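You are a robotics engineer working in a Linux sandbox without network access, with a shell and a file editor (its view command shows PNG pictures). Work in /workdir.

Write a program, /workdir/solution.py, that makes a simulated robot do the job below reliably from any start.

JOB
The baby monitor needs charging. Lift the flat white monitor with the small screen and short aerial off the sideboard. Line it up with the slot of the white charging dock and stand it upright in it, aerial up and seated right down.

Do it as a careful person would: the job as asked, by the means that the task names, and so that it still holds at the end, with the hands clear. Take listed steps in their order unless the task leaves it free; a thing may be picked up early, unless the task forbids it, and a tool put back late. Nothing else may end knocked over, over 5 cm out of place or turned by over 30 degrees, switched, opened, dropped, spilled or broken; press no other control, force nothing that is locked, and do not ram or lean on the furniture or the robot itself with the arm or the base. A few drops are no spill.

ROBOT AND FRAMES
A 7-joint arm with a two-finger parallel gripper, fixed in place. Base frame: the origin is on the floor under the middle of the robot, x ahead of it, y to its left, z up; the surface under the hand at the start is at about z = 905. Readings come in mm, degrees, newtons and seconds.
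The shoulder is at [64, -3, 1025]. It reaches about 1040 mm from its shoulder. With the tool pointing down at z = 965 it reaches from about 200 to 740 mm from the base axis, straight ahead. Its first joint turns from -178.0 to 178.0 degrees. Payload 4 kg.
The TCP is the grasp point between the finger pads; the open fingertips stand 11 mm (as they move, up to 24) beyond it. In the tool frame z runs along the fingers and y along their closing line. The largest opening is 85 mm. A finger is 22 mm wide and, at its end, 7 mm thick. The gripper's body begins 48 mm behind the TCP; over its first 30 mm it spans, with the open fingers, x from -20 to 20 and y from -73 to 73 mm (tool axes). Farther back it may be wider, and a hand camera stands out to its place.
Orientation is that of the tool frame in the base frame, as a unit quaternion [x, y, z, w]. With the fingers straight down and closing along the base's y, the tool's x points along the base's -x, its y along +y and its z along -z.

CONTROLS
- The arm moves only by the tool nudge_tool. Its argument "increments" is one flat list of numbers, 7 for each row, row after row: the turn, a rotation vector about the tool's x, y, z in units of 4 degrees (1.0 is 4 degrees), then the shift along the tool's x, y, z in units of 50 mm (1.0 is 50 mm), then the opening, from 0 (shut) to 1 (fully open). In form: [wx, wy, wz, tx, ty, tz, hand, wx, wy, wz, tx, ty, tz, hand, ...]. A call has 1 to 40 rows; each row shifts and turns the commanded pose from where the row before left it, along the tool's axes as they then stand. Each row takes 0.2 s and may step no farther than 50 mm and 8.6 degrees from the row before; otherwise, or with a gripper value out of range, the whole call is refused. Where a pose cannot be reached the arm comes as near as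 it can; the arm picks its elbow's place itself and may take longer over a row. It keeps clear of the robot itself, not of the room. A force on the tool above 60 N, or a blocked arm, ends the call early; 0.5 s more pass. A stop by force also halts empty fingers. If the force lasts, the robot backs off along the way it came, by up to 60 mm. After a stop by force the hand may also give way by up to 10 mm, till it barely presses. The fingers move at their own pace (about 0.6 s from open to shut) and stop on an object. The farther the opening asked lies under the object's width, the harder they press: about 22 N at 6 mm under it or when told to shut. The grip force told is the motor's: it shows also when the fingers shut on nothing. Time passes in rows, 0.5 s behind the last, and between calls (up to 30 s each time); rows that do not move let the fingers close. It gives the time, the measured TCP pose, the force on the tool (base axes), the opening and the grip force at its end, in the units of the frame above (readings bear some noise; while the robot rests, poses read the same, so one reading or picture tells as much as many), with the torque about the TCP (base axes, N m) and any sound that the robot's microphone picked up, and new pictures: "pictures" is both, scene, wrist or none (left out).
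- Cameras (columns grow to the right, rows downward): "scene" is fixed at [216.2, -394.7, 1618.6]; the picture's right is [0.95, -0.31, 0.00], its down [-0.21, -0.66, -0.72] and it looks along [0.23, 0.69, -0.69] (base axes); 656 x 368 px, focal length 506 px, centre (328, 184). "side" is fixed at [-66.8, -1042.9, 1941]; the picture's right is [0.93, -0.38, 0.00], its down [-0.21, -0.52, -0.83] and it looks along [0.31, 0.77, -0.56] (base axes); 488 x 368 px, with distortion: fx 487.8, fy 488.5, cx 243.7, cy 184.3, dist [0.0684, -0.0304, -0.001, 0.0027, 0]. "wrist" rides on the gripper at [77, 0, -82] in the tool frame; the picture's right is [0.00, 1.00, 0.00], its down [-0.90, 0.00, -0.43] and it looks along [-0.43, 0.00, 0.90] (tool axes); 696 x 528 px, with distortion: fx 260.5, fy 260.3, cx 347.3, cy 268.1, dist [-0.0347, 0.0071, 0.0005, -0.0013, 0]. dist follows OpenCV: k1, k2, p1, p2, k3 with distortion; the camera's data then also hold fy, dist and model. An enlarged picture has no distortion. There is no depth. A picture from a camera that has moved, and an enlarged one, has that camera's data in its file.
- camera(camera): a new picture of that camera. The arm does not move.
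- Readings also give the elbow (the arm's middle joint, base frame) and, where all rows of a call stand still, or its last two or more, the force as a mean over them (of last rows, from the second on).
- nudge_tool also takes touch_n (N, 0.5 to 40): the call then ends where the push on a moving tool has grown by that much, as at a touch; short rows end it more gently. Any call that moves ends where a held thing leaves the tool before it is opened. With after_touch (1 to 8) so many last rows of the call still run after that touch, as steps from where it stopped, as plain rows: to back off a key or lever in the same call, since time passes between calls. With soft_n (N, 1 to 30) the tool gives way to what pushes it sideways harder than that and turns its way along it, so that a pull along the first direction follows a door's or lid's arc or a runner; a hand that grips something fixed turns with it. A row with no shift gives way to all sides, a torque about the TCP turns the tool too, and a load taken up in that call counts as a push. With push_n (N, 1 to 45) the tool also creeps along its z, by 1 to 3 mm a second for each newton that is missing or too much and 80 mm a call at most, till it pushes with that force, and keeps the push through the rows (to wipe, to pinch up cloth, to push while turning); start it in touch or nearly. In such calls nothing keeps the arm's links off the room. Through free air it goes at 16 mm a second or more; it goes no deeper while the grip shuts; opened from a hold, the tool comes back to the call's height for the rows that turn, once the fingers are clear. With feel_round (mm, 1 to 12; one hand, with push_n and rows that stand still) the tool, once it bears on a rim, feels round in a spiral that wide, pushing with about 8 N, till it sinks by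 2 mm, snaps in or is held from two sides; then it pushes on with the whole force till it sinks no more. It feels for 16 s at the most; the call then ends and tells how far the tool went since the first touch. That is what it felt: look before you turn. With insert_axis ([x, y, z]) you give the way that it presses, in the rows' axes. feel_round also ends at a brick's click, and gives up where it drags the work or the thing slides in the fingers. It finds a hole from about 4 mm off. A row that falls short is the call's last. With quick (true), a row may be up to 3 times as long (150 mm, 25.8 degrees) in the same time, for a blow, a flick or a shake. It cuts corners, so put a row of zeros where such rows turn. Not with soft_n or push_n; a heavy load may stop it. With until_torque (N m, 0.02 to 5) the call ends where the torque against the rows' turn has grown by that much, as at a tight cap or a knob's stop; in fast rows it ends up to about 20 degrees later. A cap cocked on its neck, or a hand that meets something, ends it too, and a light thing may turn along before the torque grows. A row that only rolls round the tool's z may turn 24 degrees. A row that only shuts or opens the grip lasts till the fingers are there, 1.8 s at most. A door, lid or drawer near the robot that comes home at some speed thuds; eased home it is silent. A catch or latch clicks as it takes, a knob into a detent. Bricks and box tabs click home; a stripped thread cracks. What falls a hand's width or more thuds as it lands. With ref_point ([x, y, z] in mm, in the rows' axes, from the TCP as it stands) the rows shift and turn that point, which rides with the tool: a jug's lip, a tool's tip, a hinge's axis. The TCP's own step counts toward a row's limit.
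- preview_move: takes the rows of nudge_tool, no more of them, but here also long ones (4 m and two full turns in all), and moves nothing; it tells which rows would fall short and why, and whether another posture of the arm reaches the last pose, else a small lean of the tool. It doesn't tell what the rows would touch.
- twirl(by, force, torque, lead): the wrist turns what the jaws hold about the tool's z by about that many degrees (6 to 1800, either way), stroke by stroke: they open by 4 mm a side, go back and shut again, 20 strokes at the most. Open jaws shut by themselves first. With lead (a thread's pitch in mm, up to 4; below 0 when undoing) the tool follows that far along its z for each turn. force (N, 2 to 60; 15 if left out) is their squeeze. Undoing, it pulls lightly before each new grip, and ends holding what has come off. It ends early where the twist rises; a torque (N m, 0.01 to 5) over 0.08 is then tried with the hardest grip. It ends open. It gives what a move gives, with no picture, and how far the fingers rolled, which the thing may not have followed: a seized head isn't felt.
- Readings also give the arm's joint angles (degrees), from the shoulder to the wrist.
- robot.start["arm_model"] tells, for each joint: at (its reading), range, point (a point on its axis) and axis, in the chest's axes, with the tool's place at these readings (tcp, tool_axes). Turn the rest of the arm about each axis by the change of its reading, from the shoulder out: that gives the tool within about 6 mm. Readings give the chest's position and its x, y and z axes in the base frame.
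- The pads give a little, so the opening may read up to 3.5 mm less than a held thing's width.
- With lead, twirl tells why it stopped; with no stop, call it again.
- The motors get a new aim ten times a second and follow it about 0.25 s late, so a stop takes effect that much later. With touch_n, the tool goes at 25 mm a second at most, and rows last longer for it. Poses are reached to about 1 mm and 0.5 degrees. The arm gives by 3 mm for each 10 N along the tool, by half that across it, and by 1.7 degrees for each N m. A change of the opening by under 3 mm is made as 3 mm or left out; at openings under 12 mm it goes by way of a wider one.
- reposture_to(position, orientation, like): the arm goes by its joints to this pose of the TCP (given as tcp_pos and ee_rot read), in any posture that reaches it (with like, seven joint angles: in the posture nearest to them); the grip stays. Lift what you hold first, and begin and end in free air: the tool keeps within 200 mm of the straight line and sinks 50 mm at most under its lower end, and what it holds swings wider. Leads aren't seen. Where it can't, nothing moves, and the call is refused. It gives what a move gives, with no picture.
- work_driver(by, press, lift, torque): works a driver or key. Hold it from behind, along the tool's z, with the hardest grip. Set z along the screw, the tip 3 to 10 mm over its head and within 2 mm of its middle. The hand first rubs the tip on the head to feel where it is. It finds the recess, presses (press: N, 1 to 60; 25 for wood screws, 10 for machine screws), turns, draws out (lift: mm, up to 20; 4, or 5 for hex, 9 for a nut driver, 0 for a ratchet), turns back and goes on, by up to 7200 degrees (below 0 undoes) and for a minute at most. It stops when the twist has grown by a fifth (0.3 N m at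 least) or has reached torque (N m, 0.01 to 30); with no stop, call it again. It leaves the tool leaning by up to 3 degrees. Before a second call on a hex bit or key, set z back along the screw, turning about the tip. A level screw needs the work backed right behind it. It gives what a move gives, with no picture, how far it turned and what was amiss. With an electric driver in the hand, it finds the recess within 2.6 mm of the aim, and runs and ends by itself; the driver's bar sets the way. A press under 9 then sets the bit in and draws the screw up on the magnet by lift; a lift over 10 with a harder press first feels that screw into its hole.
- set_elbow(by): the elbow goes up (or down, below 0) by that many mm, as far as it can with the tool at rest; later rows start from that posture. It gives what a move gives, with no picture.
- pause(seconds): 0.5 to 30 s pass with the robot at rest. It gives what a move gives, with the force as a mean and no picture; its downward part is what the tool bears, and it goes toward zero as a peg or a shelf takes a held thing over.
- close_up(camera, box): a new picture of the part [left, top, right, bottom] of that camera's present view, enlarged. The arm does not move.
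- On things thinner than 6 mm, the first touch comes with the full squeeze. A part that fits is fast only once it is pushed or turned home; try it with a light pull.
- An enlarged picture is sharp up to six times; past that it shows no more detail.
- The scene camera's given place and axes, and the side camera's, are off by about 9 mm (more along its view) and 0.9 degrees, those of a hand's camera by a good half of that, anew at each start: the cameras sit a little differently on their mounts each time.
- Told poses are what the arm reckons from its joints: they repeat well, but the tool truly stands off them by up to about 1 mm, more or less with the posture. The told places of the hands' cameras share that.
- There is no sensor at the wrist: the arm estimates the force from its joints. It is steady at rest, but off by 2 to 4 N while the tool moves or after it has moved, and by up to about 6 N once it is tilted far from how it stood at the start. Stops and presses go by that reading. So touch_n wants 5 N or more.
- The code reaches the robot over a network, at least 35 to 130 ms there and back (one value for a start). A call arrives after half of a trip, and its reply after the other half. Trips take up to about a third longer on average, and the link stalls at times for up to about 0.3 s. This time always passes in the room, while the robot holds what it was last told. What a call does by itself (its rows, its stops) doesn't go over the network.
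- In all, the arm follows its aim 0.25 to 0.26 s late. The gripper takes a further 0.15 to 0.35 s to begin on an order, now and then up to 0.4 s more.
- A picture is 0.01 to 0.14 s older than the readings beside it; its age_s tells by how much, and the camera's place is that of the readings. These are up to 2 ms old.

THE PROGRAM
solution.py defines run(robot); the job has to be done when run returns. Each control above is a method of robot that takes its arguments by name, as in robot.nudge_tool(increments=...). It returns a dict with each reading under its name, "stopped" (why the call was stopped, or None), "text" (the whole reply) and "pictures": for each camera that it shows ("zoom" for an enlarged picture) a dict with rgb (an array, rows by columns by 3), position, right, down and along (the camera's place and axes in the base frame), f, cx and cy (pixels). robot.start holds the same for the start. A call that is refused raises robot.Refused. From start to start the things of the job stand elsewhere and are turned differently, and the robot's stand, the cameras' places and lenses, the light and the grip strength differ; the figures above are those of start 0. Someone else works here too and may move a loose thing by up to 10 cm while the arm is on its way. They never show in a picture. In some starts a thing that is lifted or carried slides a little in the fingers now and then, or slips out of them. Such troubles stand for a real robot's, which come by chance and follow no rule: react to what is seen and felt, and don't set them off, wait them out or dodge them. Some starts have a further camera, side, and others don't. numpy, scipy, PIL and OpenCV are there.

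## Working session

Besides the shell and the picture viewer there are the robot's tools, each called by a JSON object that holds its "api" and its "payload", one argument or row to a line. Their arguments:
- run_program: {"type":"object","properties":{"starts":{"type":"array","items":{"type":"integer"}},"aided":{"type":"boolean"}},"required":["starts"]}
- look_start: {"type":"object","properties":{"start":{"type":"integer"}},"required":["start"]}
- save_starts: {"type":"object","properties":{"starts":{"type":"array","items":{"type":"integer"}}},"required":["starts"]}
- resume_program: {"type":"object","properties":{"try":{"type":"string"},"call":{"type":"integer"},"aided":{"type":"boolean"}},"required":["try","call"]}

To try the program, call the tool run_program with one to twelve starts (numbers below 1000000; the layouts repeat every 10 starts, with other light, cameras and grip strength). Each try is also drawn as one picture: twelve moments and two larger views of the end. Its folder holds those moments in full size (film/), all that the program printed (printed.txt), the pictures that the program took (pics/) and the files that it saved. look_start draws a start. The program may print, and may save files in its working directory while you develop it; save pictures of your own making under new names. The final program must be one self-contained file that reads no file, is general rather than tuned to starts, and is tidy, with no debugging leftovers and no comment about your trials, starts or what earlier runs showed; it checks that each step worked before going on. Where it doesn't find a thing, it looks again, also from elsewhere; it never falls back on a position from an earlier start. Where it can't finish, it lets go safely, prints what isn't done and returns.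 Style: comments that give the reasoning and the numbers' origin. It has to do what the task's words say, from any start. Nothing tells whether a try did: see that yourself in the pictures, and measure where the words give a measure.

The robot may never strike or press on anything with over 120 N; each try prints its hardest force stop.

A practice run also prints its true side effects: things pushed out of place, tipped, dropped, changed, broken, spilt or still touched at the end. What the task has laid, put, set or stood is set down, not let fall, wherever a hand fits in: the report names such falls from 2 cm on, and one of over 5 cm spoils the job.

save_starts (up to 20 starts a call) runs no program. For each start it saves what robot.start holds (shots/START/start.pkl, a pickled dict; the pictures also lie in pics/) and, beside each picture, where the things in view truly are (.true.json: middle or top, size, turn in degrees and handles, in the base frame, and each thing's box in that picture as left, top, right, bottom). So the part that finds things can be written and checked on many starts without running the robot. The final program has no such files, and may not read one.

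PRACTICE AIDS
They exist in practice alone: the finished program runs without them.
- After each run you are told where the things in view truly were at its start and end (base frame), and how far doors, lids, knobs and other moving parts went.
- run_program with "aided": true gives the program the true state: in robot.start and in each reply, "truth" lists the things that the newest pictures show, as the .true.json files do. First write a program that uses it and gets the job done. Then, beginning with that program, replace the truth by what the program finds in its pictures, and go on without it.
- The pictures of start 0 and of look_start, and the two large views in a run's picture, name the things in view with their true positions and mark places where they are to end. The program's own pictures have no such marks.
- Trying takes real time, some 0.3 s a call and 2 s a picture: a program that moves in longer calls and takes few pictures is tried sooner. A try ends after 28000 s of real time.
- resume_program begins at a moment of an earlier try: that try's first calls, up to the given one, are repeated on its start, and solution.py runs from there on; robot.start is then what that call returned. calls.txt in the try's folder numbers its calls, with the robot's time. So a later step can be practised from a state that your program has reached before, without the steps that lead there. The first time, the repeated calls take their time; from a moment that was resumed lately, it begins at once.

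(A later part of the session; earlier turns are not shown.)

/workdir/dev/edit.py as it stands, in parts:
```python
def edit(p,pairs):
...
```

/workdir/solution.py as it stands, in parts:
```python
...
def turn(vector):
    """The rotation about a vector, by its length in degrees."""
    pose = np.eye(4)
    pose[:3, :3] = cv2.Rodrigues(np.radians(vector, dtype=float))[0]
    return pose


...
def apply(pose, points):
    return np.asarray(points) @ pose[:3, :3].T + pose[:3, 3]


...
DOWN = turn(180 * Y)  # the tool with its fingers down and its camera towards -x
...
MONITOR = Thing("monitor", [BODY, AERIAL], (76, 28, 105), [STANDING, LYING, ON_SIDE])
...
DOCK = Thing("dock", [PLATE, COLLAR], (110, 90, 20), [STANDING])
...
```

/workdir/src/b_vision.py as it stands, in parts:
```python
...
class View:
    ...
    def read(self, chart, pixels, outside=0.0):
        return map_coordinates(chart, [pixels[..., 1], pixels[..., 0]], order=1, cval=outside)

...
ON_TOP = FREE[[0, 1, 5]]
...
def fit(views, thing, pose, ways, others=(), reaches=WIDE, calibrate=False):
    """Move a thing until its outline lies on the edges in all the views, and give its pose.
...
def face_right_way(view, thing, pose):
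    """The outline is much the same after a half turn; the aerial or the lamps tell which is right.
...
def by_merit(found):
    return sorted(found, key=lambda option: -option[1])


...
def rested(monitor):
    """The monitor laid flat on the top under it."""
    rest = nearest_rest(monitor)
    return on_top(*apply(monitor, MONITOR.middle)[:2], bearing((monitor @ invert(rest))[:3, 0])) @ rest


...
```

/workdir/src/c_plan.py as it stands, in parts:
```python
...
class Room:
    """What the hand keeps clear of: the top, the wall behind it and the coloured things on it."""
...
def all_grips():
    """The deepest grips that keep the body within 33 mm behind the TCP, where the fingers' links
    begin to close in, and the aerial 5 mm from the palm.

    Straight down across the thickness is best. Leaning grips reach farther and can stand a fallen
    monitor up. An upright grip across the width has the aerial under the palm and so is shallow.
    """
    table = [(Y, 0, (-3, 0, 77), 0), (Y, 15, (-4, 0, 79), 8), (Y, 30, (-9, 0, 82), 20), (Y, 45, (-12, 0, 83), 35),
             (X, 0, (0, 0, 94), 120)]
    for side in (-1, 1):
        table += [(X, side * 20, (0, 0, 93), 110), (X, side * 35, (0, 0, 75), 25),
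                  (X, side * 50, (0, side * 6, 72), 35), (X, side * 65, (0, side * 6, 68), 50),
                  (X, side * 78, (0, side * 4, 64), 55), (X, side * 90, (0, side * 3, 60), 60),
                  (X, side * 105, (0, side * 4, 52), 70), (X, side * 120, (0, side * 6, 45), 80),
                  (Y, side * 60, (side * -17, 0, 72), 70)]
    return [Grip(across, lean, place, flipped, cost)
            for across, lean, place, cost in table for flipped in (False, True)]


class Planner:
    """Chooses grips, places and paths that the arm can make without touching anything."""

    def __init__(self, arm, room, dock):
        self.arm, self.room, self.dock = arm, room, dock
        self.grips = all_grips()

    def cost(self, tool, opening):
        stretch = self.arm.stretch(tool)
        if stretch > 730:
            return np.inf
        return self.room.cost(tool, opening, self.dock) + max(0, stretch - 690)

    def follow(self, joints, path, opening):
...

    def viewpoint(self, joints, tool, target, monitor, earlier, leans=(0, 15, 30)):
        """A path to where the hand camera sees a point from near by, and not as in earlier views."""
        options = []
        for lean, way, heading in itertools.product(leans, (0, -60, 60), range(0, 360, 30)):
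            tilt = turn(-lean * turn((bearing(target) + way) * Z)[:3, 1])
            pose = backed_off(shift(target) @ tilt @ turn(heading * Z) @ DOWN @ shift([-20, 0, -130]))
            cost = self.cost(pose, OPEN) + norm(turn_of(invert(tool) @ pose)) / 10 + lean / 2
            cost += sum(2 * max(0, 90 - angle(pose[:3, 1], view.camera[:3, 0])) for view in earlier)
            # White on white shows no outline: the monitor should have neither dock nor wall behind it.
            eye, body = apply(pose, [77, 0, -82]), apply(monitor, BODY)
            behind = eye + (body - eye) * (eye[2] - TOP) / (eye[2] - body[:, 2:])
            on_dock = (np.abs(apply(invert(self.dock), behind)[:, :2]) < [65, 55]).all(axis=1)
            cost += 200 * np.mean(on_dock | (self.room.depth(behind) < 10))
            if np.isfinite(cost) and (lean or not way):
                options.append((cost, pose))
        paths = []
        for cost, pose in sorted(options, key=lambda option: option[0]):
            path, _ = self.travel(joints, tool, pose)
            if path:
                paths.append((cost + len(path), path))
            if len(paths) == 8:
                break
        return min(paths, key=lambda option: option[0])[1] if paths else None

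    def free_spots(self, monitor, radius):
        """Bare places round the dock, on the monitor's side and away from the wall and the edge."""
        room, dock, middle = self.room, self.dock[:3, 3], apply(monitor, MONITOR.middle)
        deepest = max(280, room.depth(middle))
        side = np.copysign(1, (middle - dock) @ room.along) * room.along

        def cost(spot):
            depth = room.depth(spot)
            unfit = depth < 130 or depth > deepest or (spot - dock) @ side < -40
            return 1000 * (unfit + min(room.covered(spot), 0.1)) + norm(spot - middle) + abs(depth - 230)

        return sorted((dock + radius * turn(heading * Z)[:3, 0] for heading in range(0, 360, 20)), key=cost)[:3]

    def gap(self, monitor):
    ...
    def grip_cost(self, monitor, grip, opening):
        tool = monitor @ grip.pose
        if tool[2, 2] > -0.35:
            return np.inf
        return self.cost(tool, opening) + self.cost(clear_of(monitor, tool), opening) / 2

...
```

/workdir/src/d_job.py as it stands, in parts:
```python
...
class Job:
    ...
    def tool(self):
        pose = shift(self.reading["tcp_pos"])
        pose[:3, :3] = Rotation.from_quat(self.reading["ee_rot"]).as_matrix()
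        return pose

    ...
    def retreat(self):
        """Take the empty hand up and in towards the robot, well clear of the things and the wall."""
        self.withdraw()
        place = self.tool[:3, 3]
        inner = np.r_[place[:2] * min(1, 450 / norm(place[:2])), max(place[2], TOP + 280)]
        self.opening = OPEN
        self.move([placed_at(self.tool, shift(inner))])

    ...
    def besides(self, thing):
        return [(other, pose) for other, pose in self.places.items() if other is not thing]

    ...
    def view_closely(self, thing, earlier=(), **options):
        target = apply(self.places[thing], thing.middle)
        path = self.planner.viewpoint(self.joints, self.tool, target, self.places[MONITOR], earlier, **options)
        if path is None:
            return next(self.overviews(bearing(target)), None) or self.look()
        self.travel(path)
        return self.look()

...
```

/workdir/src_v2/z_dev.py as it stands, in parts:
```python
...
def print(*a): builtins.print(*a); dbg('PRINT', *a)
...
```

```bash
cd /workdir && cat -n src/d_job.py
```

```text
     1	
     2	
     3	# ---------------------------------------------------------------------------------------- the job
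     4	
     5	class Trouble(Exception):
     6	    """A step did not work out. The job goes on from a new look."""
     7	
     8	
     9	class Slipped(Trouble):
    10	    """The monitor has left the fingers, or nearly."""
    11	
    12	
    13	class Stuck(Exception):
    14	    """The job cannot be finished."""
    15	
    16	
    17	class Job:
    18	    def __init__(self, robot):
    19	        self.robot, self.reading = robot, robot.start
    20	        self.arm, self.planner = Arm(robot.start), None
    21	        self.white, self.mount = None, np.eye(4)
    22	        self.places = {}  # the last known pose of each thing
    23	        self.opening = OPEN  # as asked of the fingers
    24	        self.grip = None  # the grip, as last measured, while the monitor is held
    25	        self.aside = 0.0  # how far from the slot's middle the cord makes the monitor go in
    26	
    27	    # Moving
    28	
    29	    @property
    30	    def tool(self):
    31	        pose = shift(self.reading["tcp_pos"])
    32	        pose[:3, :3] = Rotation.from_quat(self.reading["ee_rot"]).as_matrix()
    33	        return pose
    34	
    35	    @property
    36	    def joints(self):
    37	        return np.array(self.reading["joint angles"], float)
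    38	
    39	    def send(self, changes, **options):
    40	        rows = [np.r_[turn_of(change) / 4, change[:3, 3] / 50, self.opening / OPEN] for change in changes]
    41	        self.reading = self.robot.nudge_tool(increments=np.ravel(rows).tolist(), **options)
    42	        if self.grip:
    43	            self.places[MONITOR] = self.tool @ invert(self.grip.pose)
    44	            lost = "left the tool" in (self.reading["stopped"] or "")
    45	            if lost or self.reading["grip_width"] < self.grip.width - 6:
    46	                self.grip = None
    47	                raise Slipped("The monitor slipped out of the fingers.")
    48	        return self.reading["stopped"] is None
    49	
    50	    def move(self, path, step=40, degrees=7.9, **options):
    51	        """Follow a path in rows of at most that step and turn. Tells whether nothing stopped it."""
    52	        poses = [self.tool]
    53	        for goal in path:
    54	            poses += sweep(poses[-1], goal, step, degrees)
    55	        del poses[0]
    56	        while poses:
    57	            poses = [self.tool] + sweep(self.tool, poses[0], step, degrees) + poses[1:]
    58	            if not self.send([invert(a) @ b for a, b in zip(poses, poses[1:41])], **options):
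    59	                return False
    60	            poses = poses[41:]
    61	        return True
    62	
    63	    def travel(self, path):
    64	        self.opening = OPEN
    65	        if not self.move(path):
    66	            raise Trouble("Something was in the hand's way.")
    67	
    68	    def set_fingers(self, opening):
    69	        self.opening = opening
    70	        self.send([np.eye(4)] * 2)
    71	
    72	    def withdraw(self):
    73	        """Draw the empty hand back by the fingers' length, then up to the height at which it travels."""
    74	        width = self.reading["grip_width"]
    75	        if 3 < width < self.opening - 3 or self.opening < 3 < width:  # the fingers are on something
    76	            self.set_fingers(min(width + 25, OPEN))
    77	        missing = SAFE - hand_height(self.tool)
    78	        if missing > 5:
    79	            back = self.tool @ shift(-min(missing, 75) * Z)
    80	            self.move([back, shift((SAFE - hand_height(back)) * Z) @ back], step=15)
    81	
    82	    def retreat(self):
    83	        """Take the empty hand up and in towards the robot, well clear of the things and the wall."""
    84	        self.withdraw()
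    85	        place = self.tool[:3, 3]
    86	        inner = np.r_[place[:2] * min(1, 450 / norm(place[:2])), max(place[2], TOP + 280)]
    87	        self.opening = OPEN
    88	        self.move([placed_at(self.tool, shift(inner))])
    89	
    90	    def go_up_to(self, pose):
    91	        """Take the plain posture for a pose high over the top. The way there is made in free air."""
    92	        self.retreat()
    93	        self.reading = self.robot.reposture_to(
    94	            position=pose[:3, 3].tolist(), orientation=Rotation.from_matrix(pose[:3, :3]).as_quat().tolist(),
    95	            like=self.arm.posture(pose).tolist())
    96	
    97	    # Looking
    98	
    99	    def view_of(self, picture):
   100	        return View(picture, self.white, self.mount)
   101	
   102	    def look(self):
   103	        picture = self.robot.camera(camera="wrist")["pictures"]["wrist"]
   104	        if self.white is None:
   105	            self.white = white_of(picture)
   106	        return self.view_of(picture)
   107	
   108	    def enlarge(self, view, thing, pose):
   109	        """An enlarged picture of a thing in the present wide view."""
   110	        pixels = view.project(apply(pose, thing.points))
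   111	        margin = 25 * view.scale(apply(pose, thing.middle))
   112	        box = np.clip([pixels.min(axis=0) - margin, pixels.max(axis=0) + margin], 0, view.size)
   113	        if (box[1] - box[0]).min() < 20:
   114	            return view
   115	        reply = self.robot.close_up(camera="wrist", box=box.astype(int).ravel().tolist())
   116	        return self.view_of(reply["pictures"]["zoom"])
   117	
   118	    def note(self, thing, pose):
   119	        self.places[thing] = pose
   120	        if self.planner:
   121	            self.planner.dock = self.places[DOCK]
   122	
   123	    def besides(self, thing):
   124	        return [(other, pose) for other, pose in self.places.items() if other is not thing]
   125	
   126	    def search(self, view, thing):
   127	        """Look for a thing all over a wide view. Gives an enlarged view of it, or None."""
   128	        others, last = self.besides(thing), self.places.get(thing)
   129	
   130	        def fitted(view, pose):
   131	            if self.planner:
   132	                return measure(view, thing, pose, others)
   133	            return settle(view, thing, pose, LEVEL, others)
   134	
   135	        found = by_merit(settle(view, thing, pose, LEVEL, others) for pose in guesses(view, thing, others))
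   136	        seeds = [pose for pose, _ in found[:6]]
   137	        if last is not None:  # a fall or another person moves it by little more than 100 mm
   138	            seeds += [last] + guesses(view, thing, others, last[:2, 3], radius=140, count=3)
   139	        best, best_worth, best_view = None, 0.6, None  # the least merit that counts as found
   140	        for pose, worth in by_merit(fitted(view, pose) for pose in seeds)[:3]:
   141	            if worth < 0.4 or best_worth > 0.85 or (best_view and distance(thing, pose, best) < 15):
   142	                continue
   143	            close = self.enlarge(view, thing, pose)
   144	            pose, worth = fitted(close, pose)
   145	            if worth > best_worth:
   146	                best, best_worth, best_view = pose, worth, close
   147	        if best_view:
   148	            if thing is DOCK and last is not None and best[:3, 0] @ last[:3, 0] < 0:
   149	                best = best @ turn(180 * Z)  # its lamps are easily hidden, so it keeps its front
   150	            self.note(thing, best)
   151	        return best_view
   152	
   153	    def overviews(self, heading):
   154	        """Go to one high place after another and give the wide view from each.
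   155	
   156	        The hand leans outward to take in the wall, and is turned by 40 degrees to keep its last
   157	        joint from the end of its range.
   158	        """
   159	        side = -np.copysign(40, self.joints[6])
   160	        for sideways, yaw in ((0, side), (0, -side), (-45, -side), (45, -side), (90, -side), (-90, -side)):
   161	            pose = turn((heading + sideways) * Z) @ shift([450, 0, TOP + 320]) @ turn(-18 * Y)
   162	            try:
   163	                self.go_up_to(pose @ turn(yaw * Z) @ DOWN)
   164	            except self.robot.Refused:
   165	                continue
   166	            yield self.look()
   167	
   168	    def rough_heading(self):
   169	        """The direction of the things, as the fixed camera shows them; else where it is aimed."""
   170	        picture = self.robot.start["pictures"]["scene"]
   171	        view = View(picture, white_of(picture), np.eye(4))
   172	        places = []
   173	        for thing in (MONITOR, DOCK):
   174	            found = [settle(view, thing, pose, LEVEL) for pose in guesses(view, thing)]
   175	            pose, worth = max(found, key=lambda option: option[1], default=(None, 0))
   176	            if worth > 0.75:
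   177	                places.append(pose[:3, 3])
   178	        eye, aim = view.camera[:3, 3], view.camera[:3, 2]
   179	        return bearing(np.mean(places, axis=0) if places else eye + aim * (TOP - eye[2]) / aim[2])
   180	
   181	    def view_closely(self, thing, earlier=(), **options):
   182	        target = apply(self.places[thing], thing.middle)
   183	        path = self.planner.viewpoint(self.joints, self.tool, target, self.places[MONITOR], earlier, **options)
   184	        if path is None:
   185	            return next(self.overviews(bearing(target)), None) or self.look()
   186	        self.travel(path)
   187	        return self.look()
   188	
   189	    def locate(self, thing):
   190	        """Find a thing anew: from near its last place, from two other sides, then from high up."""
   191	        earlier = []
   192	        for _ in range(3):
   193	            earlier.append(self.view_closely(thing, earlier))
   194	            close = self.search(earlier[-1], thing)
   195	            if close:
   196	                return close
   197	        for view in self.overviews(bearing(self.places[thing][:3, 3])):
   198	            close = self.search(view, thing)
   199	            if close:
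   200	                return close
   201	        raise Stuck(f"the {thing.name} is not to be seen on the sideboard")
   202	
   203	    def track(self, thing, hidden=False):
   204	        """Measure a thing again where it should be, and raise Trouble if it is not there.
   205	
   206	        Where the hand may hide most of it, it is enough that no wood shows in its place.
   207	        """
   208	        view, others, before = self.look(), self.besides(thing), self.places[thing]
   209	        near, far = (fit([view], thing, before, ON_TOP, others, reaches) for reaches in (NARROW, WIDE))
   210	        pose, worth = by_merit((pose, merit(view, thing, pose, others) - doubt)
   211	                               for pose, doubt in ((near, 0), (before, 0.02), (far, 0.1)))[0]
   212	        plain = worth > 0.42
   213	        there = distance(thing, pose, before) < 15 if plain else hidden and worth > 0.15
   214	        if not there:
   215	            self.search(view, thing)  # to keep clear of its new place
   216	            raise Trouble(f"The {thing.name} is no longer where it was.")
   217	        if plain:
   218	            self.note(thing, pose)
   219	
   220	    # The steps
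   221	
   222	    def survey(self):
   223	        """Find the monitor, the dock and the wall."""
   224	        wide = None
   225	        for view in self.overviews(self.rough_heading()):
   226	            if MONITOR not in self.places:
   227	                self.search(view, MONITOR)
   228	            if DOCK not in self.places and self.search(view, DOCK):
   229	                wide = view
   230	            if len(self.places) == 2:
   231	                break
   232	        else:
   233	            raise Stuck("the monitor and its dock were not both found")
   234	        self.planner = Planner(self.arm, Room(wide, self.places[DOCK], self.places[MONITOR]), self.places[DOCK])
   235	        return wide
   236	
   237	    def calibrate(self, wide):
   238	        """Fit the camera's mount and the dock together, in views from several sides."""
   239	        views = []
   240	        for _ in range(6):
   241	            view = self.view_closely(DOCK, views)
   242	            others = self.besides(DOCK)
   243	            close = self.enlarge(view, DOCK, self.places[DOCK])
   244	            pose, worth = settle(close, DOCK, self.places[DOCK], LEVEL, others)
   245	            if worth < 0.5:  # it has been moved, so the views so far are of no use
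   246	                views = [self.locate(DOCK)]
   247	                continue
   248	            views.append(close)
   249	            pose = on_top(*pose[:2, 3], bearing(pose[:3, 0]))
   250	            if len(views) >= 2:
   251	                pose = fit(views, DOCK, pose, ON_TOP, others, calibrate=True)
   252	                if min(merit(view, DOCK, pose, others) for view in views) > 0.5:
   253	                    break
   254	                views = views[-1:]
   255	            self.places[DOCK] = pose
   256	        else:
   257	            raise Stuck("the dock could not be measured")
   258	        self.mount = wide.mount = views[0].mount
   259	        self.places[DOCK] = max((face_right_way(view, DOCK, pose) for view in views), key=lambda found: found[1])[0]
   260	        # The first view is now better understood.
   261	        self.places[MONITOR] = fit([wide], MONITOR, rested(self.places[MONITOR]), ON_TOP, self.besides(MONITOR))
   262	        self.planner = Planner(self.arm, Room(wide, self.places[DOCK], self.places[MONITOR]), self.places[DOCK])
   263	        return views
   264	
   265	    def clear_slot(self, views):
   266	        """If the dock's own cord lies across the slot, ease it to the slot's nearer end."""
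   267	        if self.planner.gap(self.places[MONITOR]) < WAITING:  # no room for the hand
   268	            return
   269	        for _ in range(2):
   270	            cord = cord_in_slot(views, self.places[DOCK])
   271	            if cord is None:
   272	                return
   273	            self.aside = -np.copysign(2.5, cord)
   274	            if abs(cord) > 35.5:  # from there the monitor's rounded corner wedges it aside
   275	                return
   276	            print("The cord lies across the slot; moving it aside.")
   277	            self.squeeze_cord(cord)
   278	            views = [self.locate(DOCK)]
   279	
   280	    def squeeze_cord(self, cord):
   281	        """One finger goes into the slot behind the cord, the other outside the slot's end wall.
   282	
   283	        Closing them draws the cord to that wall with no net push on the loose dock.
   284	        """
   285	        def pose(opening, outer, attitude):
   286	            tips = [np.copysign(outer - opening / 2, cord), 0, SEAT + 6]
   287	            return self.places[DOCK] @ shift(tips) @ attitude @ shift(-fingertip(opening) * Z)
   288	
   289	        wide = 67 - abs(cord)  # 5 mm outside the wall, and 8 mm behind the cord's side
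   290	        attitudes = [turn(lean * X) @ turn(yaw * Z) @ DOWN for lean in (0, -15, 15, -25, 25) for yaw in (-90, 90)]
   291	        attitudes.sort(key=lambda attitude: self.planner.cost(backed_off(pose(wide, 56, attitude)), OPEN)
   292	                       + 2 * angle(attitude[:3, 2], -Z))
   293	        for attitude in attitudes:
   294	            down = pose(wide, 56, attitude)
   295	            path, after = self.planner.travel(self.joints, self.tool, backed_off(down))
   296	            if self.planner.follow(after, [shift(25 * Z) @ down], wide) is not None:
   297	                break
   298	        else:
   299	            return
   300	        self.travel(path)
   301	        self.opening = wide
   302	        self.move([pose(wide, 56, attitude) @ shift(-40 * Z)], step=20)
   303	        self.track(DOCK)
   304	        if self.move([pose(wide, 56, attitude)], step=5, touch_n=6):
   305	            for opening in np.r_[np.arange(wide - 8, 14, -8), 12]:
   306	                self.move([pose(opening, 50.5, attitude)], step=3)
   307	                self.set_fingers(opening if opening > 12 else 0)
   308	            self.set_fingers(24)
   309	        self.withdraw()
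   310	
   311	    def pick(self, grip):
   312	        """Close in on the monitor, looking again before each stage, and take it."""
   313	        self.track(MONITOR)
   314	        self.move([self.places[MONITOR] @ grip.pose @ shift(-62 * Z)], step=20)  # the tips still short of it
   315	        self.track(MONITOR)
   316	        self.move([self.places[MONITOR] @ grip.pose @ shift(-55 * Z)])
   317	        self.move([self.places[MONITOR] @ grip.pose], step=5, touch_n=8)
   318	        self.track(MONITOR, hidden=True)
   319	        if norm((self.places[MONITOR] @ grip.pose - self.tool)[:3, 3]) > 5:
   320	            raise Trouble("The fingers did not get round the monitor.")
   321	        self.set_fingers(0)
   322	        if not -5 < self.reading["grip_width"] - grip.width < 2.5:  # the pads give up to 3.5 mm
   323	            raise Trouble("The fingers did not close on the monitor as planned.")
   324	        self.grip = copy.copy(grip)
   325	
   326	    def check_hold(self):
   327	        """Measure how the monitor sits in the fingers. Gives how far it has moved in them.
   328	
   329	        With the white dock behind it, less of its outline shows: enough for a slide, not for a swing.
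   330	        """
   331	        before = self.places[MONITOR]
   332	        clear = self.planner.gap(before) > NEAR
   333	        pose, worth = in_fingers(self.look(), self.tool, before, may_swing=clear)
   334	        if worth < (0.4 if clear else 0.25):
   335	            raise Trouble("The monitor cannot be made out in the fingers.")
   336	        self.places[MONITOR], self.grip.pose = pose, invert(pose) @ self.tool
   337	        # With the TCP beyond the monitor's body, less than half of the pads is on it.
   338	        if lowest(pose) < 3 or (np.abs(self.grip.pose[:3, 3] - MONITOR.middle) > [38, 14, 52]).any():
   339	            raise Slipped("The monitor has slid too far in the fingers.")
   340	        return distance(MONITOR, pose, before)
   341	
   342	    def move_held(self, path, **options):
   343	        """Take the monitor along a path, at a walk: 50 mm and 20 degrees a second."""
   344	        options = {"step": 10, "degrees": 4, **options}
   345	        return self.move([pose @ self.grip.pose for pose in path], **options)
   346	
   347	    def carry(self, path, goal):
   348	        """Lift the monitor and follow a path piece by piece, with a look at the hold after each."""
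   349	        count = 1
   350	        while path:
   351	            if not self.move_held(path[:count]):
   352	                raise Trouble("Something was in the monitor's way.")
   353	            path, count = path[count:], 3
   354	            if self.check_hold() > 5:
   355	                print("The monitor has slid in the fingers; allowing for it.")
   356	                path = self.planner.carry(self.joints, self.places[MONITOR], self.grip, goal)
   357	                if path is None:
   358	                    raise Trouble("As it is now held, the monitor cannot be brought to its place.")
   359	                count = 1
   360	
   361	    def press_down(self, monitor, height, force):
   362	        """Lower the monitor until it is felt to bear. Gives the height of its foot then."""
   363	        self.move_held([hung(monitor, height - 10)], step=3, touch_n=force)
   364	        return lowest(self.places[MONITOR])
   365	
   366	    def lift_aside(self, spot):
   367	        """Take the monitor up by more than the slot's depth, and over to a spot on the top."""
   368	        raised = hung(self.places[MONITOR], max(lowest(self.places[MONITOR]) + RIM - SEAT + 6, OVER))
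   369	        self.move_held([raised, shift(np.r_[(spot - apply(raised, MONITOR.middle))[:2], 0]) @ raised])
   370	
   371	    def insert(self, backwards):
   372	        """From the free spot: over the slot, line up, and down until it stands on the slot's floor."""
   373	        spot = apply(self.places[MONITOR], MONITOR.middle)
   374	        for aside in self.aside + np.array([0, 0, -2, 2]):
   375	            goal = self.planner.in_dock(backwards)
   376	            start = placed_at(goal, self.places[MONITOR])
   377	            for pose in sweep(hung(start, OVER), hung(goal, OVER), step=48):
   378	                self.move_held([hung(self.places[MONITOR], OVER), pose], step=14)
   379	                self.check_hold()
   380	            self.track(DOCK, hidden=True)
   381	            goal = self.planner.in_dock(backwards, np.clip(aside, -4, 4))
   382	            self.move_held([hung(goal, RIM + 8)], step=4, touch_n=8)
   383	            # A second push adds to the first, to pass a corner that catches on the rim or the cord.
   384	            # If that ends well within the collar, the monitor has only slid a little and is down.
   385	            if self.press_down(goal, SEAT, 8) < SEAT + 3 or self.press_down(goal, SEAT, 14) < SEAT + 8:
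   386	                return
   387	            print("The monitor did not go right down; lifting it to try again.")
   388	            self.lift_aside(spot)
   389	            self.check_hold()
   390	        raise Trouble("The monitor does not go into the slot.")
   391	
   392	    def let_go(self):
   393	        opening, self.grip = self.grip.opening, None
   394	        self.set_fingers(opening)
   395	        self.move([clear_of(self.places[MONITOR], self.tool)], step=15)
   396	
   397	    def put_down(self):
   398	        """Set the monitor down where it is or, from over the dock, beside that, and let go."""
   399	        gap, height = self.planner.gap(self.places[MONITOR]), lowest(self.places[MONITOR])
   400	        if height > (SEAT + 5 if gap < 8 else 3):
   401	            if gap < NEAR:
   402	                self.lift_aside(self.planner.free_spots(self.places[MONITOR], RESTING)[0])
   403	            monitor = self.places[MONITOR]
   404	            if self.move_held([hung(rested(monitor), lowest(monitor))], touch_n=6):
   405	                self.press_down(rested(monitor), -10, 6)
   406	        self.let_go()
   407	
   408	    def transfer(self):
   409	        """Bring the monitor into the dock or, if one grip cannot do that, one stage nearer."""
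   410	        choice = self.planner.choose(self.joints, self.tool, self.places[MONITOR])
   411	        if choice is None:  # the arm's posture may be the reason
   412	            for _ in itertools.islice(self.overviews(bearing(self.places[MONITOR][:3, 3])), 2):
   413	                choice = self.planner.choose(self.joints, self.tool, self.places[MONITOR])
   414	                if choice:
   415	                    break
   416	            else:
   417	                raise Stuck("there is no way to take the monitor where it is")
   418	        grip, goal, approach, path = choice
   419	        try:
   420	            self.travel(approach)
   421	            self.pick(grip)
   422	            self.carry([self.planner.aloft(self.places[MONITOR])] + path[1:], goal)
   423	            if self.planner.gap(goal) < 20:
   424	                self.insert(backwards=goal[:3, 0] @ self.places[DOCK][:3, 0] < 0)
   425	            elif self.press_down(goal, 0, 6) > 5:
   426	                raise Trouble("The monitor met something on the way down.")
   427	        except Trouble as trouble:
   428	            grip.cost += 10 if isinstance(trouble, Slipped) else 40  # another grip gets its turn
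   429	            raise
   430	        self.let_go()
   431	
   432	    def seated(self):
   433	        """Find the monitor with the hand clear of it, and tell whether it stands in the slot.
   434	
   435	        It has 4 and 3 mm of play there, and a fit errs by 2 mm.
   436	        """
   437	        self.withdraw()
   438	        self.locate(MONITOR)
   439	        if self.planner.gap(self.places[MONITOR]) > 20:
   440	            return False
   441	        self.track(DOCK, hidden=True)
   442	        inside = invert(self.places[DOCK]) @ self.places[MONITOR]
   443	        return (np.abs(inside[:3, 3] - SEAT * Z) < [8, 6, 4]).all() and angle(inside[:3, 2], Z) < 8
   444	
   445	    def work(self):
   446	        views = self.calibrate(self.survey())
   447	        for attempt in range(16):
   448	            try:
   449	                if self.grip:
   450	                    self.put_down()
   451	                if attempt:
   452	                    if self.seated():
   453	                        return self.retreat()
   454	                    views = [self.locate(DOCK)]
   455	                self.clear_slot(views)
   456	                self.transfer()
   457	            except (Trouble, self.robot.Refused) as trouble:
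   458	                print(trouble)
   459	        raise Stuck("it would not go in after many tries")
   460	
   461	
   462	def run(robot):
   463	    job = Job(robot)
   464	    try:
   465	        job.work()
   466	        print("The monitor stands in its dock, seated right down.")
   467	    except (Stuck, Trouble, robot.Refused) as reason:
   468	        with contextlib.suppress(Trouble, robot.Refused):
   469	            if job.grip:
   470	                job.put_down()
   471	        with contextlib.suppress(robot.Refused):
   472	            job.withdraw()
   473	        print(f"The monitor is not in its dock: {reason}")
```

```bash
cd /workdir && cp -r src src_v3 && cat dev/edit.py && cat > /tmp/ed.py <<'EOF'
exec(open('dev/edit.py').read())
edit('c_plan.py', [
('''    table = [(Y, 0, (-3, 0, 77), 0), (Y, 15, (-4, 0, 79), 8), (Y, 30, (-9, 0, 82), 20), (Y, 45, (-12, 0, 83), 35),
             (X, 0, (0, 0, 94), 120)]
''','''    table = [(Y, 0, (-3, 0, 77), 0), (Y, 15, (-4, 0, 79), 8), (Y, 30, (-9, 0, 82), 20),
             (Y, 45, (-12, 0, 83), 35), (X, 0, (0, 0, 94), 120)]
'''),
('''        return sorted((dock + radius * turn(heading * Z)[:3, 0] for heading in range(0, 360, 20)), key=cost)[:3]
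''','''        spots = [dock + radius * turn(heading * Z)[:3, 0] for heading in range(0, 360, 20)]
        return sorted(spots, key=cost)[:3]
'''),
('''    """Chooses grips, places and paths that the arm can make without touching anything."""
''','''    """Chooses grips, places and paths that the arm can make without touching anything.

    Costs only rank the choices: one unit is about one millimetre of missing room or reach.
    """
'''),
('''        if tool[2, 2] > -0.35:
''','''        if tool[2, 2] > -0.35:  # fingers less than 20 degrees below level put the wrist on the top
'''),
])
edit('d_job.py', [
('''        target = apply(self.places[thing], thing.middle)
        path = self.planner.viewpoint(self.joints, self.tool, target, self.places[MONITOR], earlier, **options)
''','''        target = apply(self.places[thing], thing.middle)
        path = self.planner.viewpoint(self.joints, self.tool, target, self.places[MONITOR], earlier)
'''),
('''    def view_closely(self, thing, earlier=(), **options):''','''    def view_closely(self, thing, earlier):'''),
('''        self.planner = Planner(self.arm, Room(wide, self.places[DOCK], self.places[MONITOR]), self.places[DOCK])
        return wide
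''','''        self.map_room(wide)
        return wide
'''),
('''    # The steps

''','''    def map_room(self, wide):
        dock = self.places[DOCK]
        self.planner = Planner(self.arm, Room(wide, dock, self.places[MONITOR]), dock)

    # The steps

'''),
('''        self.places[DOCK] = max((face_right_way(view, DOCK, pose) for view in views), key=lambda found: found[1])[0]
        # The first view is now better understood.
        self.places[MONITOR] = fit([wide], MONITOR, rested(self.places[MONITOR]), ON_TOP, self.besides(MONITOR))
        self.planner = Planner(self.arm, Room(wide, self.places[DOCK], self.places[MONITOR]), self.places[DOCK])
''','''        self.places[DOCK] = by_merit(face_right_way(view, DOCK, pose) for view in views)[0][0]
        # The first view is now better understood.
        monitor = rested(self.places[MONITOR])
        self.places[MONITOR] = fit([wide], MONITOR, monitor, ON_TOP, self.besides(MONITOR))
        self.map_room(wide)
'''),
('''        Closing them draws the cord to that wall with no net push on the loose dock.
''','''        Closing them draws the cord to that wall with no net push on the loose dock. The outer finger
        goes down 56 mm from the dock's middle, 5 mm clear of the wall, and then stays on it at 50.5.
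'''),
('''        wide = 67 - abs(cord)  # 5 mm outside the wall, and 8 mm behind the cord's side
        attitudes = [turn(lean * X) @ turn(yaw * Z) @ DOWN for lean in (0, -15, 15, -25, 25) for yaw in (-90, 90)]
''','''        wide = 56 - (abs(cord) - 11)  # the inner finger goes down 8 mm behind the cord's side
        attitudes = [turn(lean * X) @ turn(yaw * Z) @ DOWN
                     for lean in (0, -15, 15, -25, 25) for yaw in (-90, 90)]
'''),
('''                        return self.retreat()
''','''                        self.retreat()
                        return
'''),
])
edit('c_plan.py', [
('''    def viewpoint(self, joints, tool, target, monitor, earlier, leans=(0, 15, 30)):''','''    def viewpoint(self, joints, tool, target, monitor, earlier):'''),
('''itertools.product(leans, (0, -60, 60), range(0, 360, 30))''','''itertools.product((0, 15, 30), (0, -60, 60), range(0, 360, 30))'''),
])
edit('b_vision.py', [
]) if False else None
EOF
python3 /tmp/ed.py; grep -n "leans\|view_closely" src/*.py dev/x_*.py; ./build.sh; awk 'length>110{print FILENAME": "FNR": "length}' solution.py
```

```text
def edit(p,pairs):
    p='/workdir/src/'+p; s=open(p).read()
    for old,new in pairs:
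        if isinstance(old,tuple):
            a=s.index(old[0]); b=s.index(old[1],a) if old[1] else len(s); s=s[:a]+new+s[b:]
        else:
            assert s.count(old)==1,(s.count(old),old); s=s.replace(old,new)
    open(p,'w').write(s)
src/d_job.py:156:        The hand leans outward to take in the wall, and is turned by 40 degrees to keep its last
src/d_job.py:181:    def view_closely(self, thing, earlier):
src/d_job.py:193:            earlier.append(self.view_closely(thing, earlier))
src/d_job.py:245:            view = self.view_closely(DOCK, views)
1301 solution.py
```

```bash
cd /workdir && python3 - <<'EOF'
import ast,re,collections
src=open('solution.py').read()
t=ast.parse(src)
defs=set()
for n in ast.walk(t):
    if isinstance(n,(ast.FunctionDef,ast.ClassDef)): defs.add(n.name)
for n in t.body:
    if isinstance(n,ast.Assign):
        for x in ast.walk(n.targets[0]):
            if isinstance(x,ast.Name): defs.add(x.id)
    if isinstance(n,(ast.Import,ast.ImportFrom)):
        for a in n.names: defs.add(a.asname or a.name)
use=collections.Counter()
for n in ast.walk(t):
    if isinstance(n,ast.Name) and isinstance(n.ctx,ast.Load): use[n.id]+=1
    if isinstance(n,ast.Attribute) and isinstance(n.ctx,ast.Load): use[n.attr]+=1
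print([d for d in defs if not use[d]])
# unused locals/args & attrs
for f in ast.walk(t):
    if isinstance(f,ast.FunctionDef):
        st={x.id for x in ast.walk(f) if isinstance(x,ast.Name) and isinstance(x.ctx,ast.Store)}|{a.arg for a in f.args.args}
        ld={x.id for x in ast.walk(f) if isinstance(x,ast.Name) and isinstance(x.ctx,ast.Load)}
        u=st-ld-{'_','self'}
        if u: print(f.name,u)
print({x.attr for x in ast.walk(t) if isinstance(x,ast.Attribute) and isinstance(x.ctx,ast.Store) and not use[x.attr]})
EOF
```

```text
['__init__']
in_fingers {'x', 'z'}
set()
```

{"api": "run_program", "payload": {
  "starts": [100,101,102,103,104,105,106,107,108,109]
}}

```text
start 100: the program ran to its end; ended at 53 s after 39 calls; force stops 0; side effects: none; picture: runs/021_start100/film.png
truly, at the start (base frame, mm): baby monitor middle [576.0, 15.0, 972.0], turned -51.0 degrees; baby monitor dock top [535.0, 162.0, 917.0], turned -73.0 degrees; baby monitor dock middle [535.0, 162.0, 920.0], turned -73.0 degrees; monitor dock cord middle [684.0, 175.0, 934.0]; monitor dock plug middle [742.0, 219.0, 1045.0], turned -45.0 degrees; monitor dock socket switch middle [780.0, 195.0, 1065.0], turned to 20.0 degrees (shut 0.0, open 20.0)
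truly, at the end (base frame, mm): baby monitor middle [536.0, 161.0, 984.0], turned -73.0 degrees; baby monitor dock top [535.0, 162.0, 917.0], turned -73.0 degrees; baby monitor dock middle [535.0, 162.0, 920.0], turned -73.0 degrees; monitor dock plug middle [742.0, 219.0, 1045.0], turned -45.0 degrees; monitor dock cord middle [684.0, 175.0, 934.0]; monitor dock socket switch middle [780.0, 195.0, 1065.0], turned to 20.0 degrees (shut 0.0, open 20.0)
truly, parts that move: monitor dock socket switch turns from 0 (shut) to 20 (open) degrees: 20 at the start, 20 to 20 on the way, 20 at the end; sideboard drawer slides from 0 (shut) to 260 (open) mm: 0 at the start, 0 to 0 on the way, 0 at the end
The monitor stands in its dock, seated right down.

start 101: the program ran to its end; ended at 118 s after 85 calls; force stops 0; side effects: none; picture: runs/021_start101/film.png
truly, at the start (base frame, mm): baby monitor middle [659.0, -134.0, 972.0], turned -61.0 degrees; baby monitor dock top [571.0, 127.0, 917.0], turned 38.0 degrees; baby monitor dock middle [571.0, 127.0, 920.0], turned 38.0 degrees; monitor dock cord middle [662.0, 183.0, 948.0]; monitor dock plug middle [778.0, 184.0, 1045.0], turned -45.0 degrees; monitor dock socket switch middle [815.0, 159.0, 1065.0], turned to 20.0 degrees (shut 0.0, open 20.0)
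truly, at the end (base frame, mm): baby monitor middle [571.0, 126.0, 984.0], turned 38.0 degrees; baby monitor dock top [571.0, 127.0, 917.0], turned 38.0 degrees; baby monitor dock middle [571.0, 127.0, 920.0], turned 38.0 degrees; monitor dock cord middle [662.0, 183.0, 948.0]; monitor dock plug middle [778.0, 184.0, 1045.0], turned -45.0 degrees; monitor dock socket switch middle [815.0, 159.0, 1065.0], turned to 20.0 degrees (shut 0.0, open 20.0)
truly, parts that move: monitor dock socket switch turns from 0 (shut) to 20 (open) degrees: 20 at the start, 20 to 20 on the way, 20 at the end; sideboard drawer slides from 0 (shut) to 260 (open) mm: 0 at the start, 0 to 0 on the way, 0 at the end
The monitor has slid too far in the fingers.
The monitor has slid too far in the fingers.
The monitor has slid in the fingers; allowing for it.
The monitor stands in its dock, seated right down.

start 102: the program ran to its end; ended at 58 s after 41 calls; force stops 0; side effects: none; picture: runs/021_start102/film.png
truly, at the start (base frame, mm): baby monitor middle [532.0, -10.0, 972.0], turned 12.0 degrees; baby monitor dock top [605.0, 138.0, 917.0], turned 56.0 degrees; baby monitor dock middle [605.0, 138.0, 920.0], turned 56.0 degrees; monitor dock cord middle [662.0, 213.0, 932.0]; monitor dock plug middle [742.0, 219.0, 1045.0], turned -45.0 degrees; monitor dock socket switch middle [780.0, 195.0, 1065.0], turned to 20.0 degrees (shut 0.0, open 20.0)
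truly, at the end (base frame, mm): baby monitor middle [605.0, 137.0, 984.0], turned 56.0 degrees; baby monitor dock top [605.0, 138.0, 917.0], turned 56.0 degrees; baby monitor dock middle [605.0, 138.0, 920.0], turned 56.0 degrees; monitor dock cord middle [662.0, 213.0, 932.0]; monitor dock plug middle [742.0, 219.0, 1045.0], turned -45.0 degrees; monitor dock socket switch middle [780.0, 195.0, 1065.0], turned to 20.0 degrees (shut 0.0, open 20.0)
truly, parts that move: monitor dock socket switch turns from 0 (shut) to 20 (open) degrees: 20 at the start, 20 to 20 on the way, 20 at the end; sideboard drawer slides from 0 (shut) to 260 (open) mm: 0 at the start, 0 to 0 on the way, 0 at the end
The monitor stands in its dock, seated right down.

start 103: the program ran to its end; ended at 71 s after 53 calls; force stops 0; side effects: none; picture: runs/021_start103/film.png
truly, at the start (base frame, mm): baby monitor middle [525.0, 4.0, 972.0], turned -168.0 degrees; baby monitor dock top [642.0, 232.0, 917.0], turned 39.0 degrees; baby monitor dock middle [642.0, 232.0, 920.0], turned 39.0 degrees; monitor dock cord middle [673.0, 285.0, 954.0]; monitor dock plug middle [742.0, 219.0, 1045.0], turned -45.0 degrees; monitor dock socket switch middle [780.0, 195.0, 1065.0], turned to 20.0 degrees (shut 0.0, open 20.0)
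truly, at the end (base frame, mm): baby monitor middle [644.0, 233.0, 984.0], turned 39.0 degrees; baby monitor dock top [642.0, 232.0, 917.0], turned 39.0 degrees; monitor dock plug middle [742.0, 219.0, 1045.0], turned -45.0 degrees; baby monitor dock middle [642.0, 232.0, 920.0], turned 39.0 degrees; monitor dock cord middle [673.0, 285.0, 954.0]; monitor dock socket switch middle [780.0, 195.0, 1065.0], turned to 20.0 degrees (shut 0.0, open 20.0)
truly, parts that move: monitor dock socket switch turns from 0 (shut) to 20 (open) degrees: 20 at the start, 20 to 20 on the way, 20 at the end; sideboard drawer slides from 0 (shut) to 260 (open) mm: 0 at the start, 0 to 0 on the way, 0 at the end
The monitor stands in its dock, seated right down.

start 104: the program ran to its end; ended at 430 s after 283 calls; force stops 0; side effects: none; picture: runs/021_start104/film.png
truly, at the start (base frame, mm): baby monitor middle [547.0, -58.0, 972.0], turned 34.0 degrees; baby monitor dock top [798.0, 49.0, 917.0], turned 120.0 degrees
truly, at the end (base frame, mm): baby monitor middle [798.0, 49.0, 985.0], turned 121.0 degrees; baby monitor dock top [798.0, 49.0, 917.0], turned 120.0 degrees; monitor dock plug middle [778.0, 184.0, 1045.0], turned -45.0 degrees; monitor dock socket switch middle [815.0, 159.0, 1065.0], turned to 20.0 degrees (shut 0.0, open 20.0); monitor dock cord middle [759.0, 128.0, 932.0]; baby monitor dock middle [798.0, 49.0, 920.0], turned 120.0 degrees
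truly, parts that move: monitor dock socket switch turns from 0 (shut) to 20 (open) degrees: 20 at the start, 20 to 20 on the way, 20 at the end; sideboard drawer slides from 0 (shut) to 260 (open) mm: 0 at the start, 0 to 0 on the way, 0 at the end; radio volume knob turns from 0 (shut) to 270 (open) degrees: 0 at the start, 0 to 0 on the way, 0 at the end
The monitor slipped out of the fingers.
The monitor has slid in the fingers; allowing for it.
The monitor slipped out of the fingers.
The monitor has slid in the fingers; allowing for it.
The monitor slipped out of the fingers.
The monitor slipped out of the fingers.
The monitor slipped out of the fingers.
The monitor slipped out of the fingers.
The monitor slipped out of the fingers.
The monitor has slid in the fingers; allowing for it.
As it is now held, the monitor cannot be brought to its place.
The monitor has slid too far in the fingers.
The monitor cannot be made out in the fingers.
The monitor stands in its dock, seated right down.

start 105: the program ran to its end; ended at 85 s after 61 calls; force stops 0; side effects: none; picture: runs/021_start105/film.png
truly, at the start (base frame, mm): baby monitor middle [540.0, -15.0, 972.0], turned -81.0 degrees; baby monitor dock top [535.0, 162.0, 917.0], turned 40.0 degrees; baby monitor dock middle [535.0, 162.0, 920.0], turned 40.0 degrees; monitor dock cord middle [625.0, 218.0, 949.0]; monitor dock plug middle [742.0, 219.0, 1045.0], turned -45.0 degrees
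truly, at the end (base frame, mm): baby monitor middle [535.0, 162.0, 984.0], turned 40.0 degrees; baby monitor dock top [535.0, 162.0, 917.0], turned 40.0 degrees; baby monitor dock middle [535.0, 162.0, 920.0], turned 40.0 degrees; monitor dock cord middle [625.0, 218.0, 949.0]; monitor dock plug middle [742.0, 219.0, 1045.0], turned -45.0 degrees; monitor dock socket switch middle [780.0, 195.0, 1065.0], turned to 20.0 degrees (shut 0.0, open 20.0)
truly, parts that move: monitor dock socket switch turns from 0 (shut) to 20 (open) degrees: 20 at the start, 20 to 20 on the way, 20 at the end; sideboard drawer slides from 0 (shut) to 260 (open) mm: 0 at the start, 0 to 0 on the way, 0 at the end
The monitor stands in its dock, seated right down.

start 106: the program ran to its end; ended at 78 s after 44 calls; force stops 0; side effects: none; picture: runs/021_start106/film.png
truly, at the start (base frame, mm): baby monitor middle [680.0, -265.0, 972.0], turned 127.0 degrees; baby monitor dock top [589.0, 152.0, 917.0], turned 98.0 degrees; baby monitor dock middle [589.0, 152.0, 920.0], turned 98.0 degrees; monitor dock cord middle [628.0, 202.0, 950.0]; monitor dock plug middle [742.0, 219.0, 1045.0], turned -45.0 degrees; monitor dock socket switch middle [780.0, 195.0, 1065.0], turned to 20.0 degrees (shut 0.0, open 20.0)
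truly, at the end (base frame, mm): baby monitor middle [588.0, 153.0, 984.0], turned 98.0 degrees; baby monitor dock top [589.0, 152.0, 917.0], turned 98.0 degrees; baby monitor dock middle [589.0, 152.0, 920.0], turned 98.0 degrees; monitor dock cord middle [628.0, 202.0, 950.0]; monitor dock plug middle [742.0, 219.0, 1045.0], turned -45.0 degrees; monitor dock socket switch middle [780.0, 195.0, 1065.0], turned to 20.0 degrees (shut 0.0, open 20.0)
truly, parts that move: monitor dock socket switch turns from 0 (shut) to 20 (open) degrees: 20 at the start, 20 to 20 on the way, 20 at the end; sideboard drawer slides from 0 (shut) to 260 (open) mm: 0 at the start, 0 to 0 on the way, 0 at the end; radio volume knob turns from 0 (shut) to 270 (open) degrees: 0 at the start, 0 to 0 on the way, 0 at the end; radio tuning knob turns from 0 (shut) to 270 (open) degrees: 0 at the start, 0 to 0 on the way, 0 at the end
The monitor stands in its dock, seated right down.

start 107: the program ran to its end; ended at 101 s after 66 calls; force stops 0; side effects: none; picture: runs/021_start107/film.png
truly, at the start (base frame, mm): baby monitor middle [581.0, -42.0, 972.0], turned -6.0 degrees; baby monitor dock top [623.0, 116.0, 917.0], turned 73.0 degrees; baby monitor dock middle [623.0, 116.0, 920.0], turned 73.0 degrees; monitor dock cord middle [675.0, 175.0, 941.0]
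truly, at the end (base frame, mm): baby monitor middle [623.0, 117.0, 984.0], turned 73.0 degrees; baby monitor dock top [623.0, 116.0, 917.0], turned 73.0 degrees; baby monitor dock middle [623.0, 116.0, 920.0], turned 73.0 degrees; monitor dock cord middle [675.0, 175.0, 941.0]; monitor dock plug middle [778.0, 184.0, 1045.0], turned -45.0 degrees; monitor dock socket switch middle [815.0, 159.0, 1065.0], turned to 20.0 degrees (shut 0.0, open 20.0)
truly, parts that move: monitor dock socket switch turns from 0 (shut) to 20 (open) degrees: 20 at the start, 20 to 20 on the way, 20 at the end; sideboard drawer slides from 0 (shut) to 260 (open) mm: 0 at the start, 0 to 0 on the way, 0 at the end
The monitor stands in its dock, seated right down.

start 108: the program ran to its end; ended at 99 s after 68 calls; force stops 0; side effects: none; picture: runs/021_start108/film.png
truly, at the start (base frame, mm): baby monitor middle [701.0, -180.0, 972.0], turned -153.0 degrees; baby monitor dock top [538.0, 163.0, 917.0], turned 173.0 degrees; baby monitor dock middle [538.0, 163.0, 920.0], turned 173.0 degrees
truly, at the end (base frame, mm): baby monitor middle [538.0, 166.0, 984.0], turned -7.0 degrees; baby monitor dock top [538.0, 163.0, 917.0], turned 173.0 degrees; baby monitor dock middle [538.0, 163.0, 920.0], turned 173.0 degrees; monitor dock cord middle [633.0, 160.0, 960.0]; monitor dock plug middle [742.0, 219.0, 1045.0], turned -45.0 degrees; monitor dock socket switch middle [780.0, 195.0, 1065.0], turned to 20.0 degrees (shut 0.0, open 20.0)
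truly, parts that move: monitor dock socket switch turns from 0 (shut) to 20 (open) degrees: 20 at the start, 20 to 20 on the way, 20 at the end; radio volume knob turns from 0 (shut) to 270 (open) degrees: 0 at the start, 0 to 0 on the way, 0 at the end; radio tuning knob turns from 0 (shut) to 270 (open) degrees: 0 at the start, 0 to 0 on the way, 0 at the end
The monitor slipped out of the fingers.
The monitor stands in its dock, seated right down.

start 109: the program ran to its end; ended at 102 s after 71 calls; force stops 0; side effects: none; picture: runs/021_start109/film.png
truly, at the start (base frame, mm): baby monitor middle [470.0, 324.0, 972.0], turned -42.0 degrees; baby monitor dock top [308.0, 523.0, 917.0], turned 145.0 degrees; baby monitor dock middle [308.0, 523.0, 920.0], turned 145.0 degrees; monitor dock cord middle [309.0, 585.0, 950.0]
truly, at the end (base frame, mm): baby monitor middle [310.0, 521.0, 984.0], turned 140.0 degrees; baby monitor dock top [305.0, 523.0, 917.0], turned 141.0 degrees; baby monitor dock middle [305.0, 523.0, 920.0], turned 141.0 degrees; monitor dock cord middle [305.0, 586.0, 951.0]; monitor dock plug middle [370.0, 680.0, 1045.0], turned 0.0 degrees; monitor dock socket switch middle [414.0, 689.0, 1065.0], turned to 20.0 degrees (shut 0.0, open 20.0)
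truly, parts that move: monitor dock socket switch turns from 0 (shut) to 20 (open) degrees: 20 at the start, 20 to 20 on the way, 20 at the end; sideboard drawer slides from 0 (shut) to 260 (open) mm: 0 at the start, 0 to 0 on the way, 0 at the end
The cord lies across the slot; moving it aside.
The monitor stands in its dock, seated right down.
```

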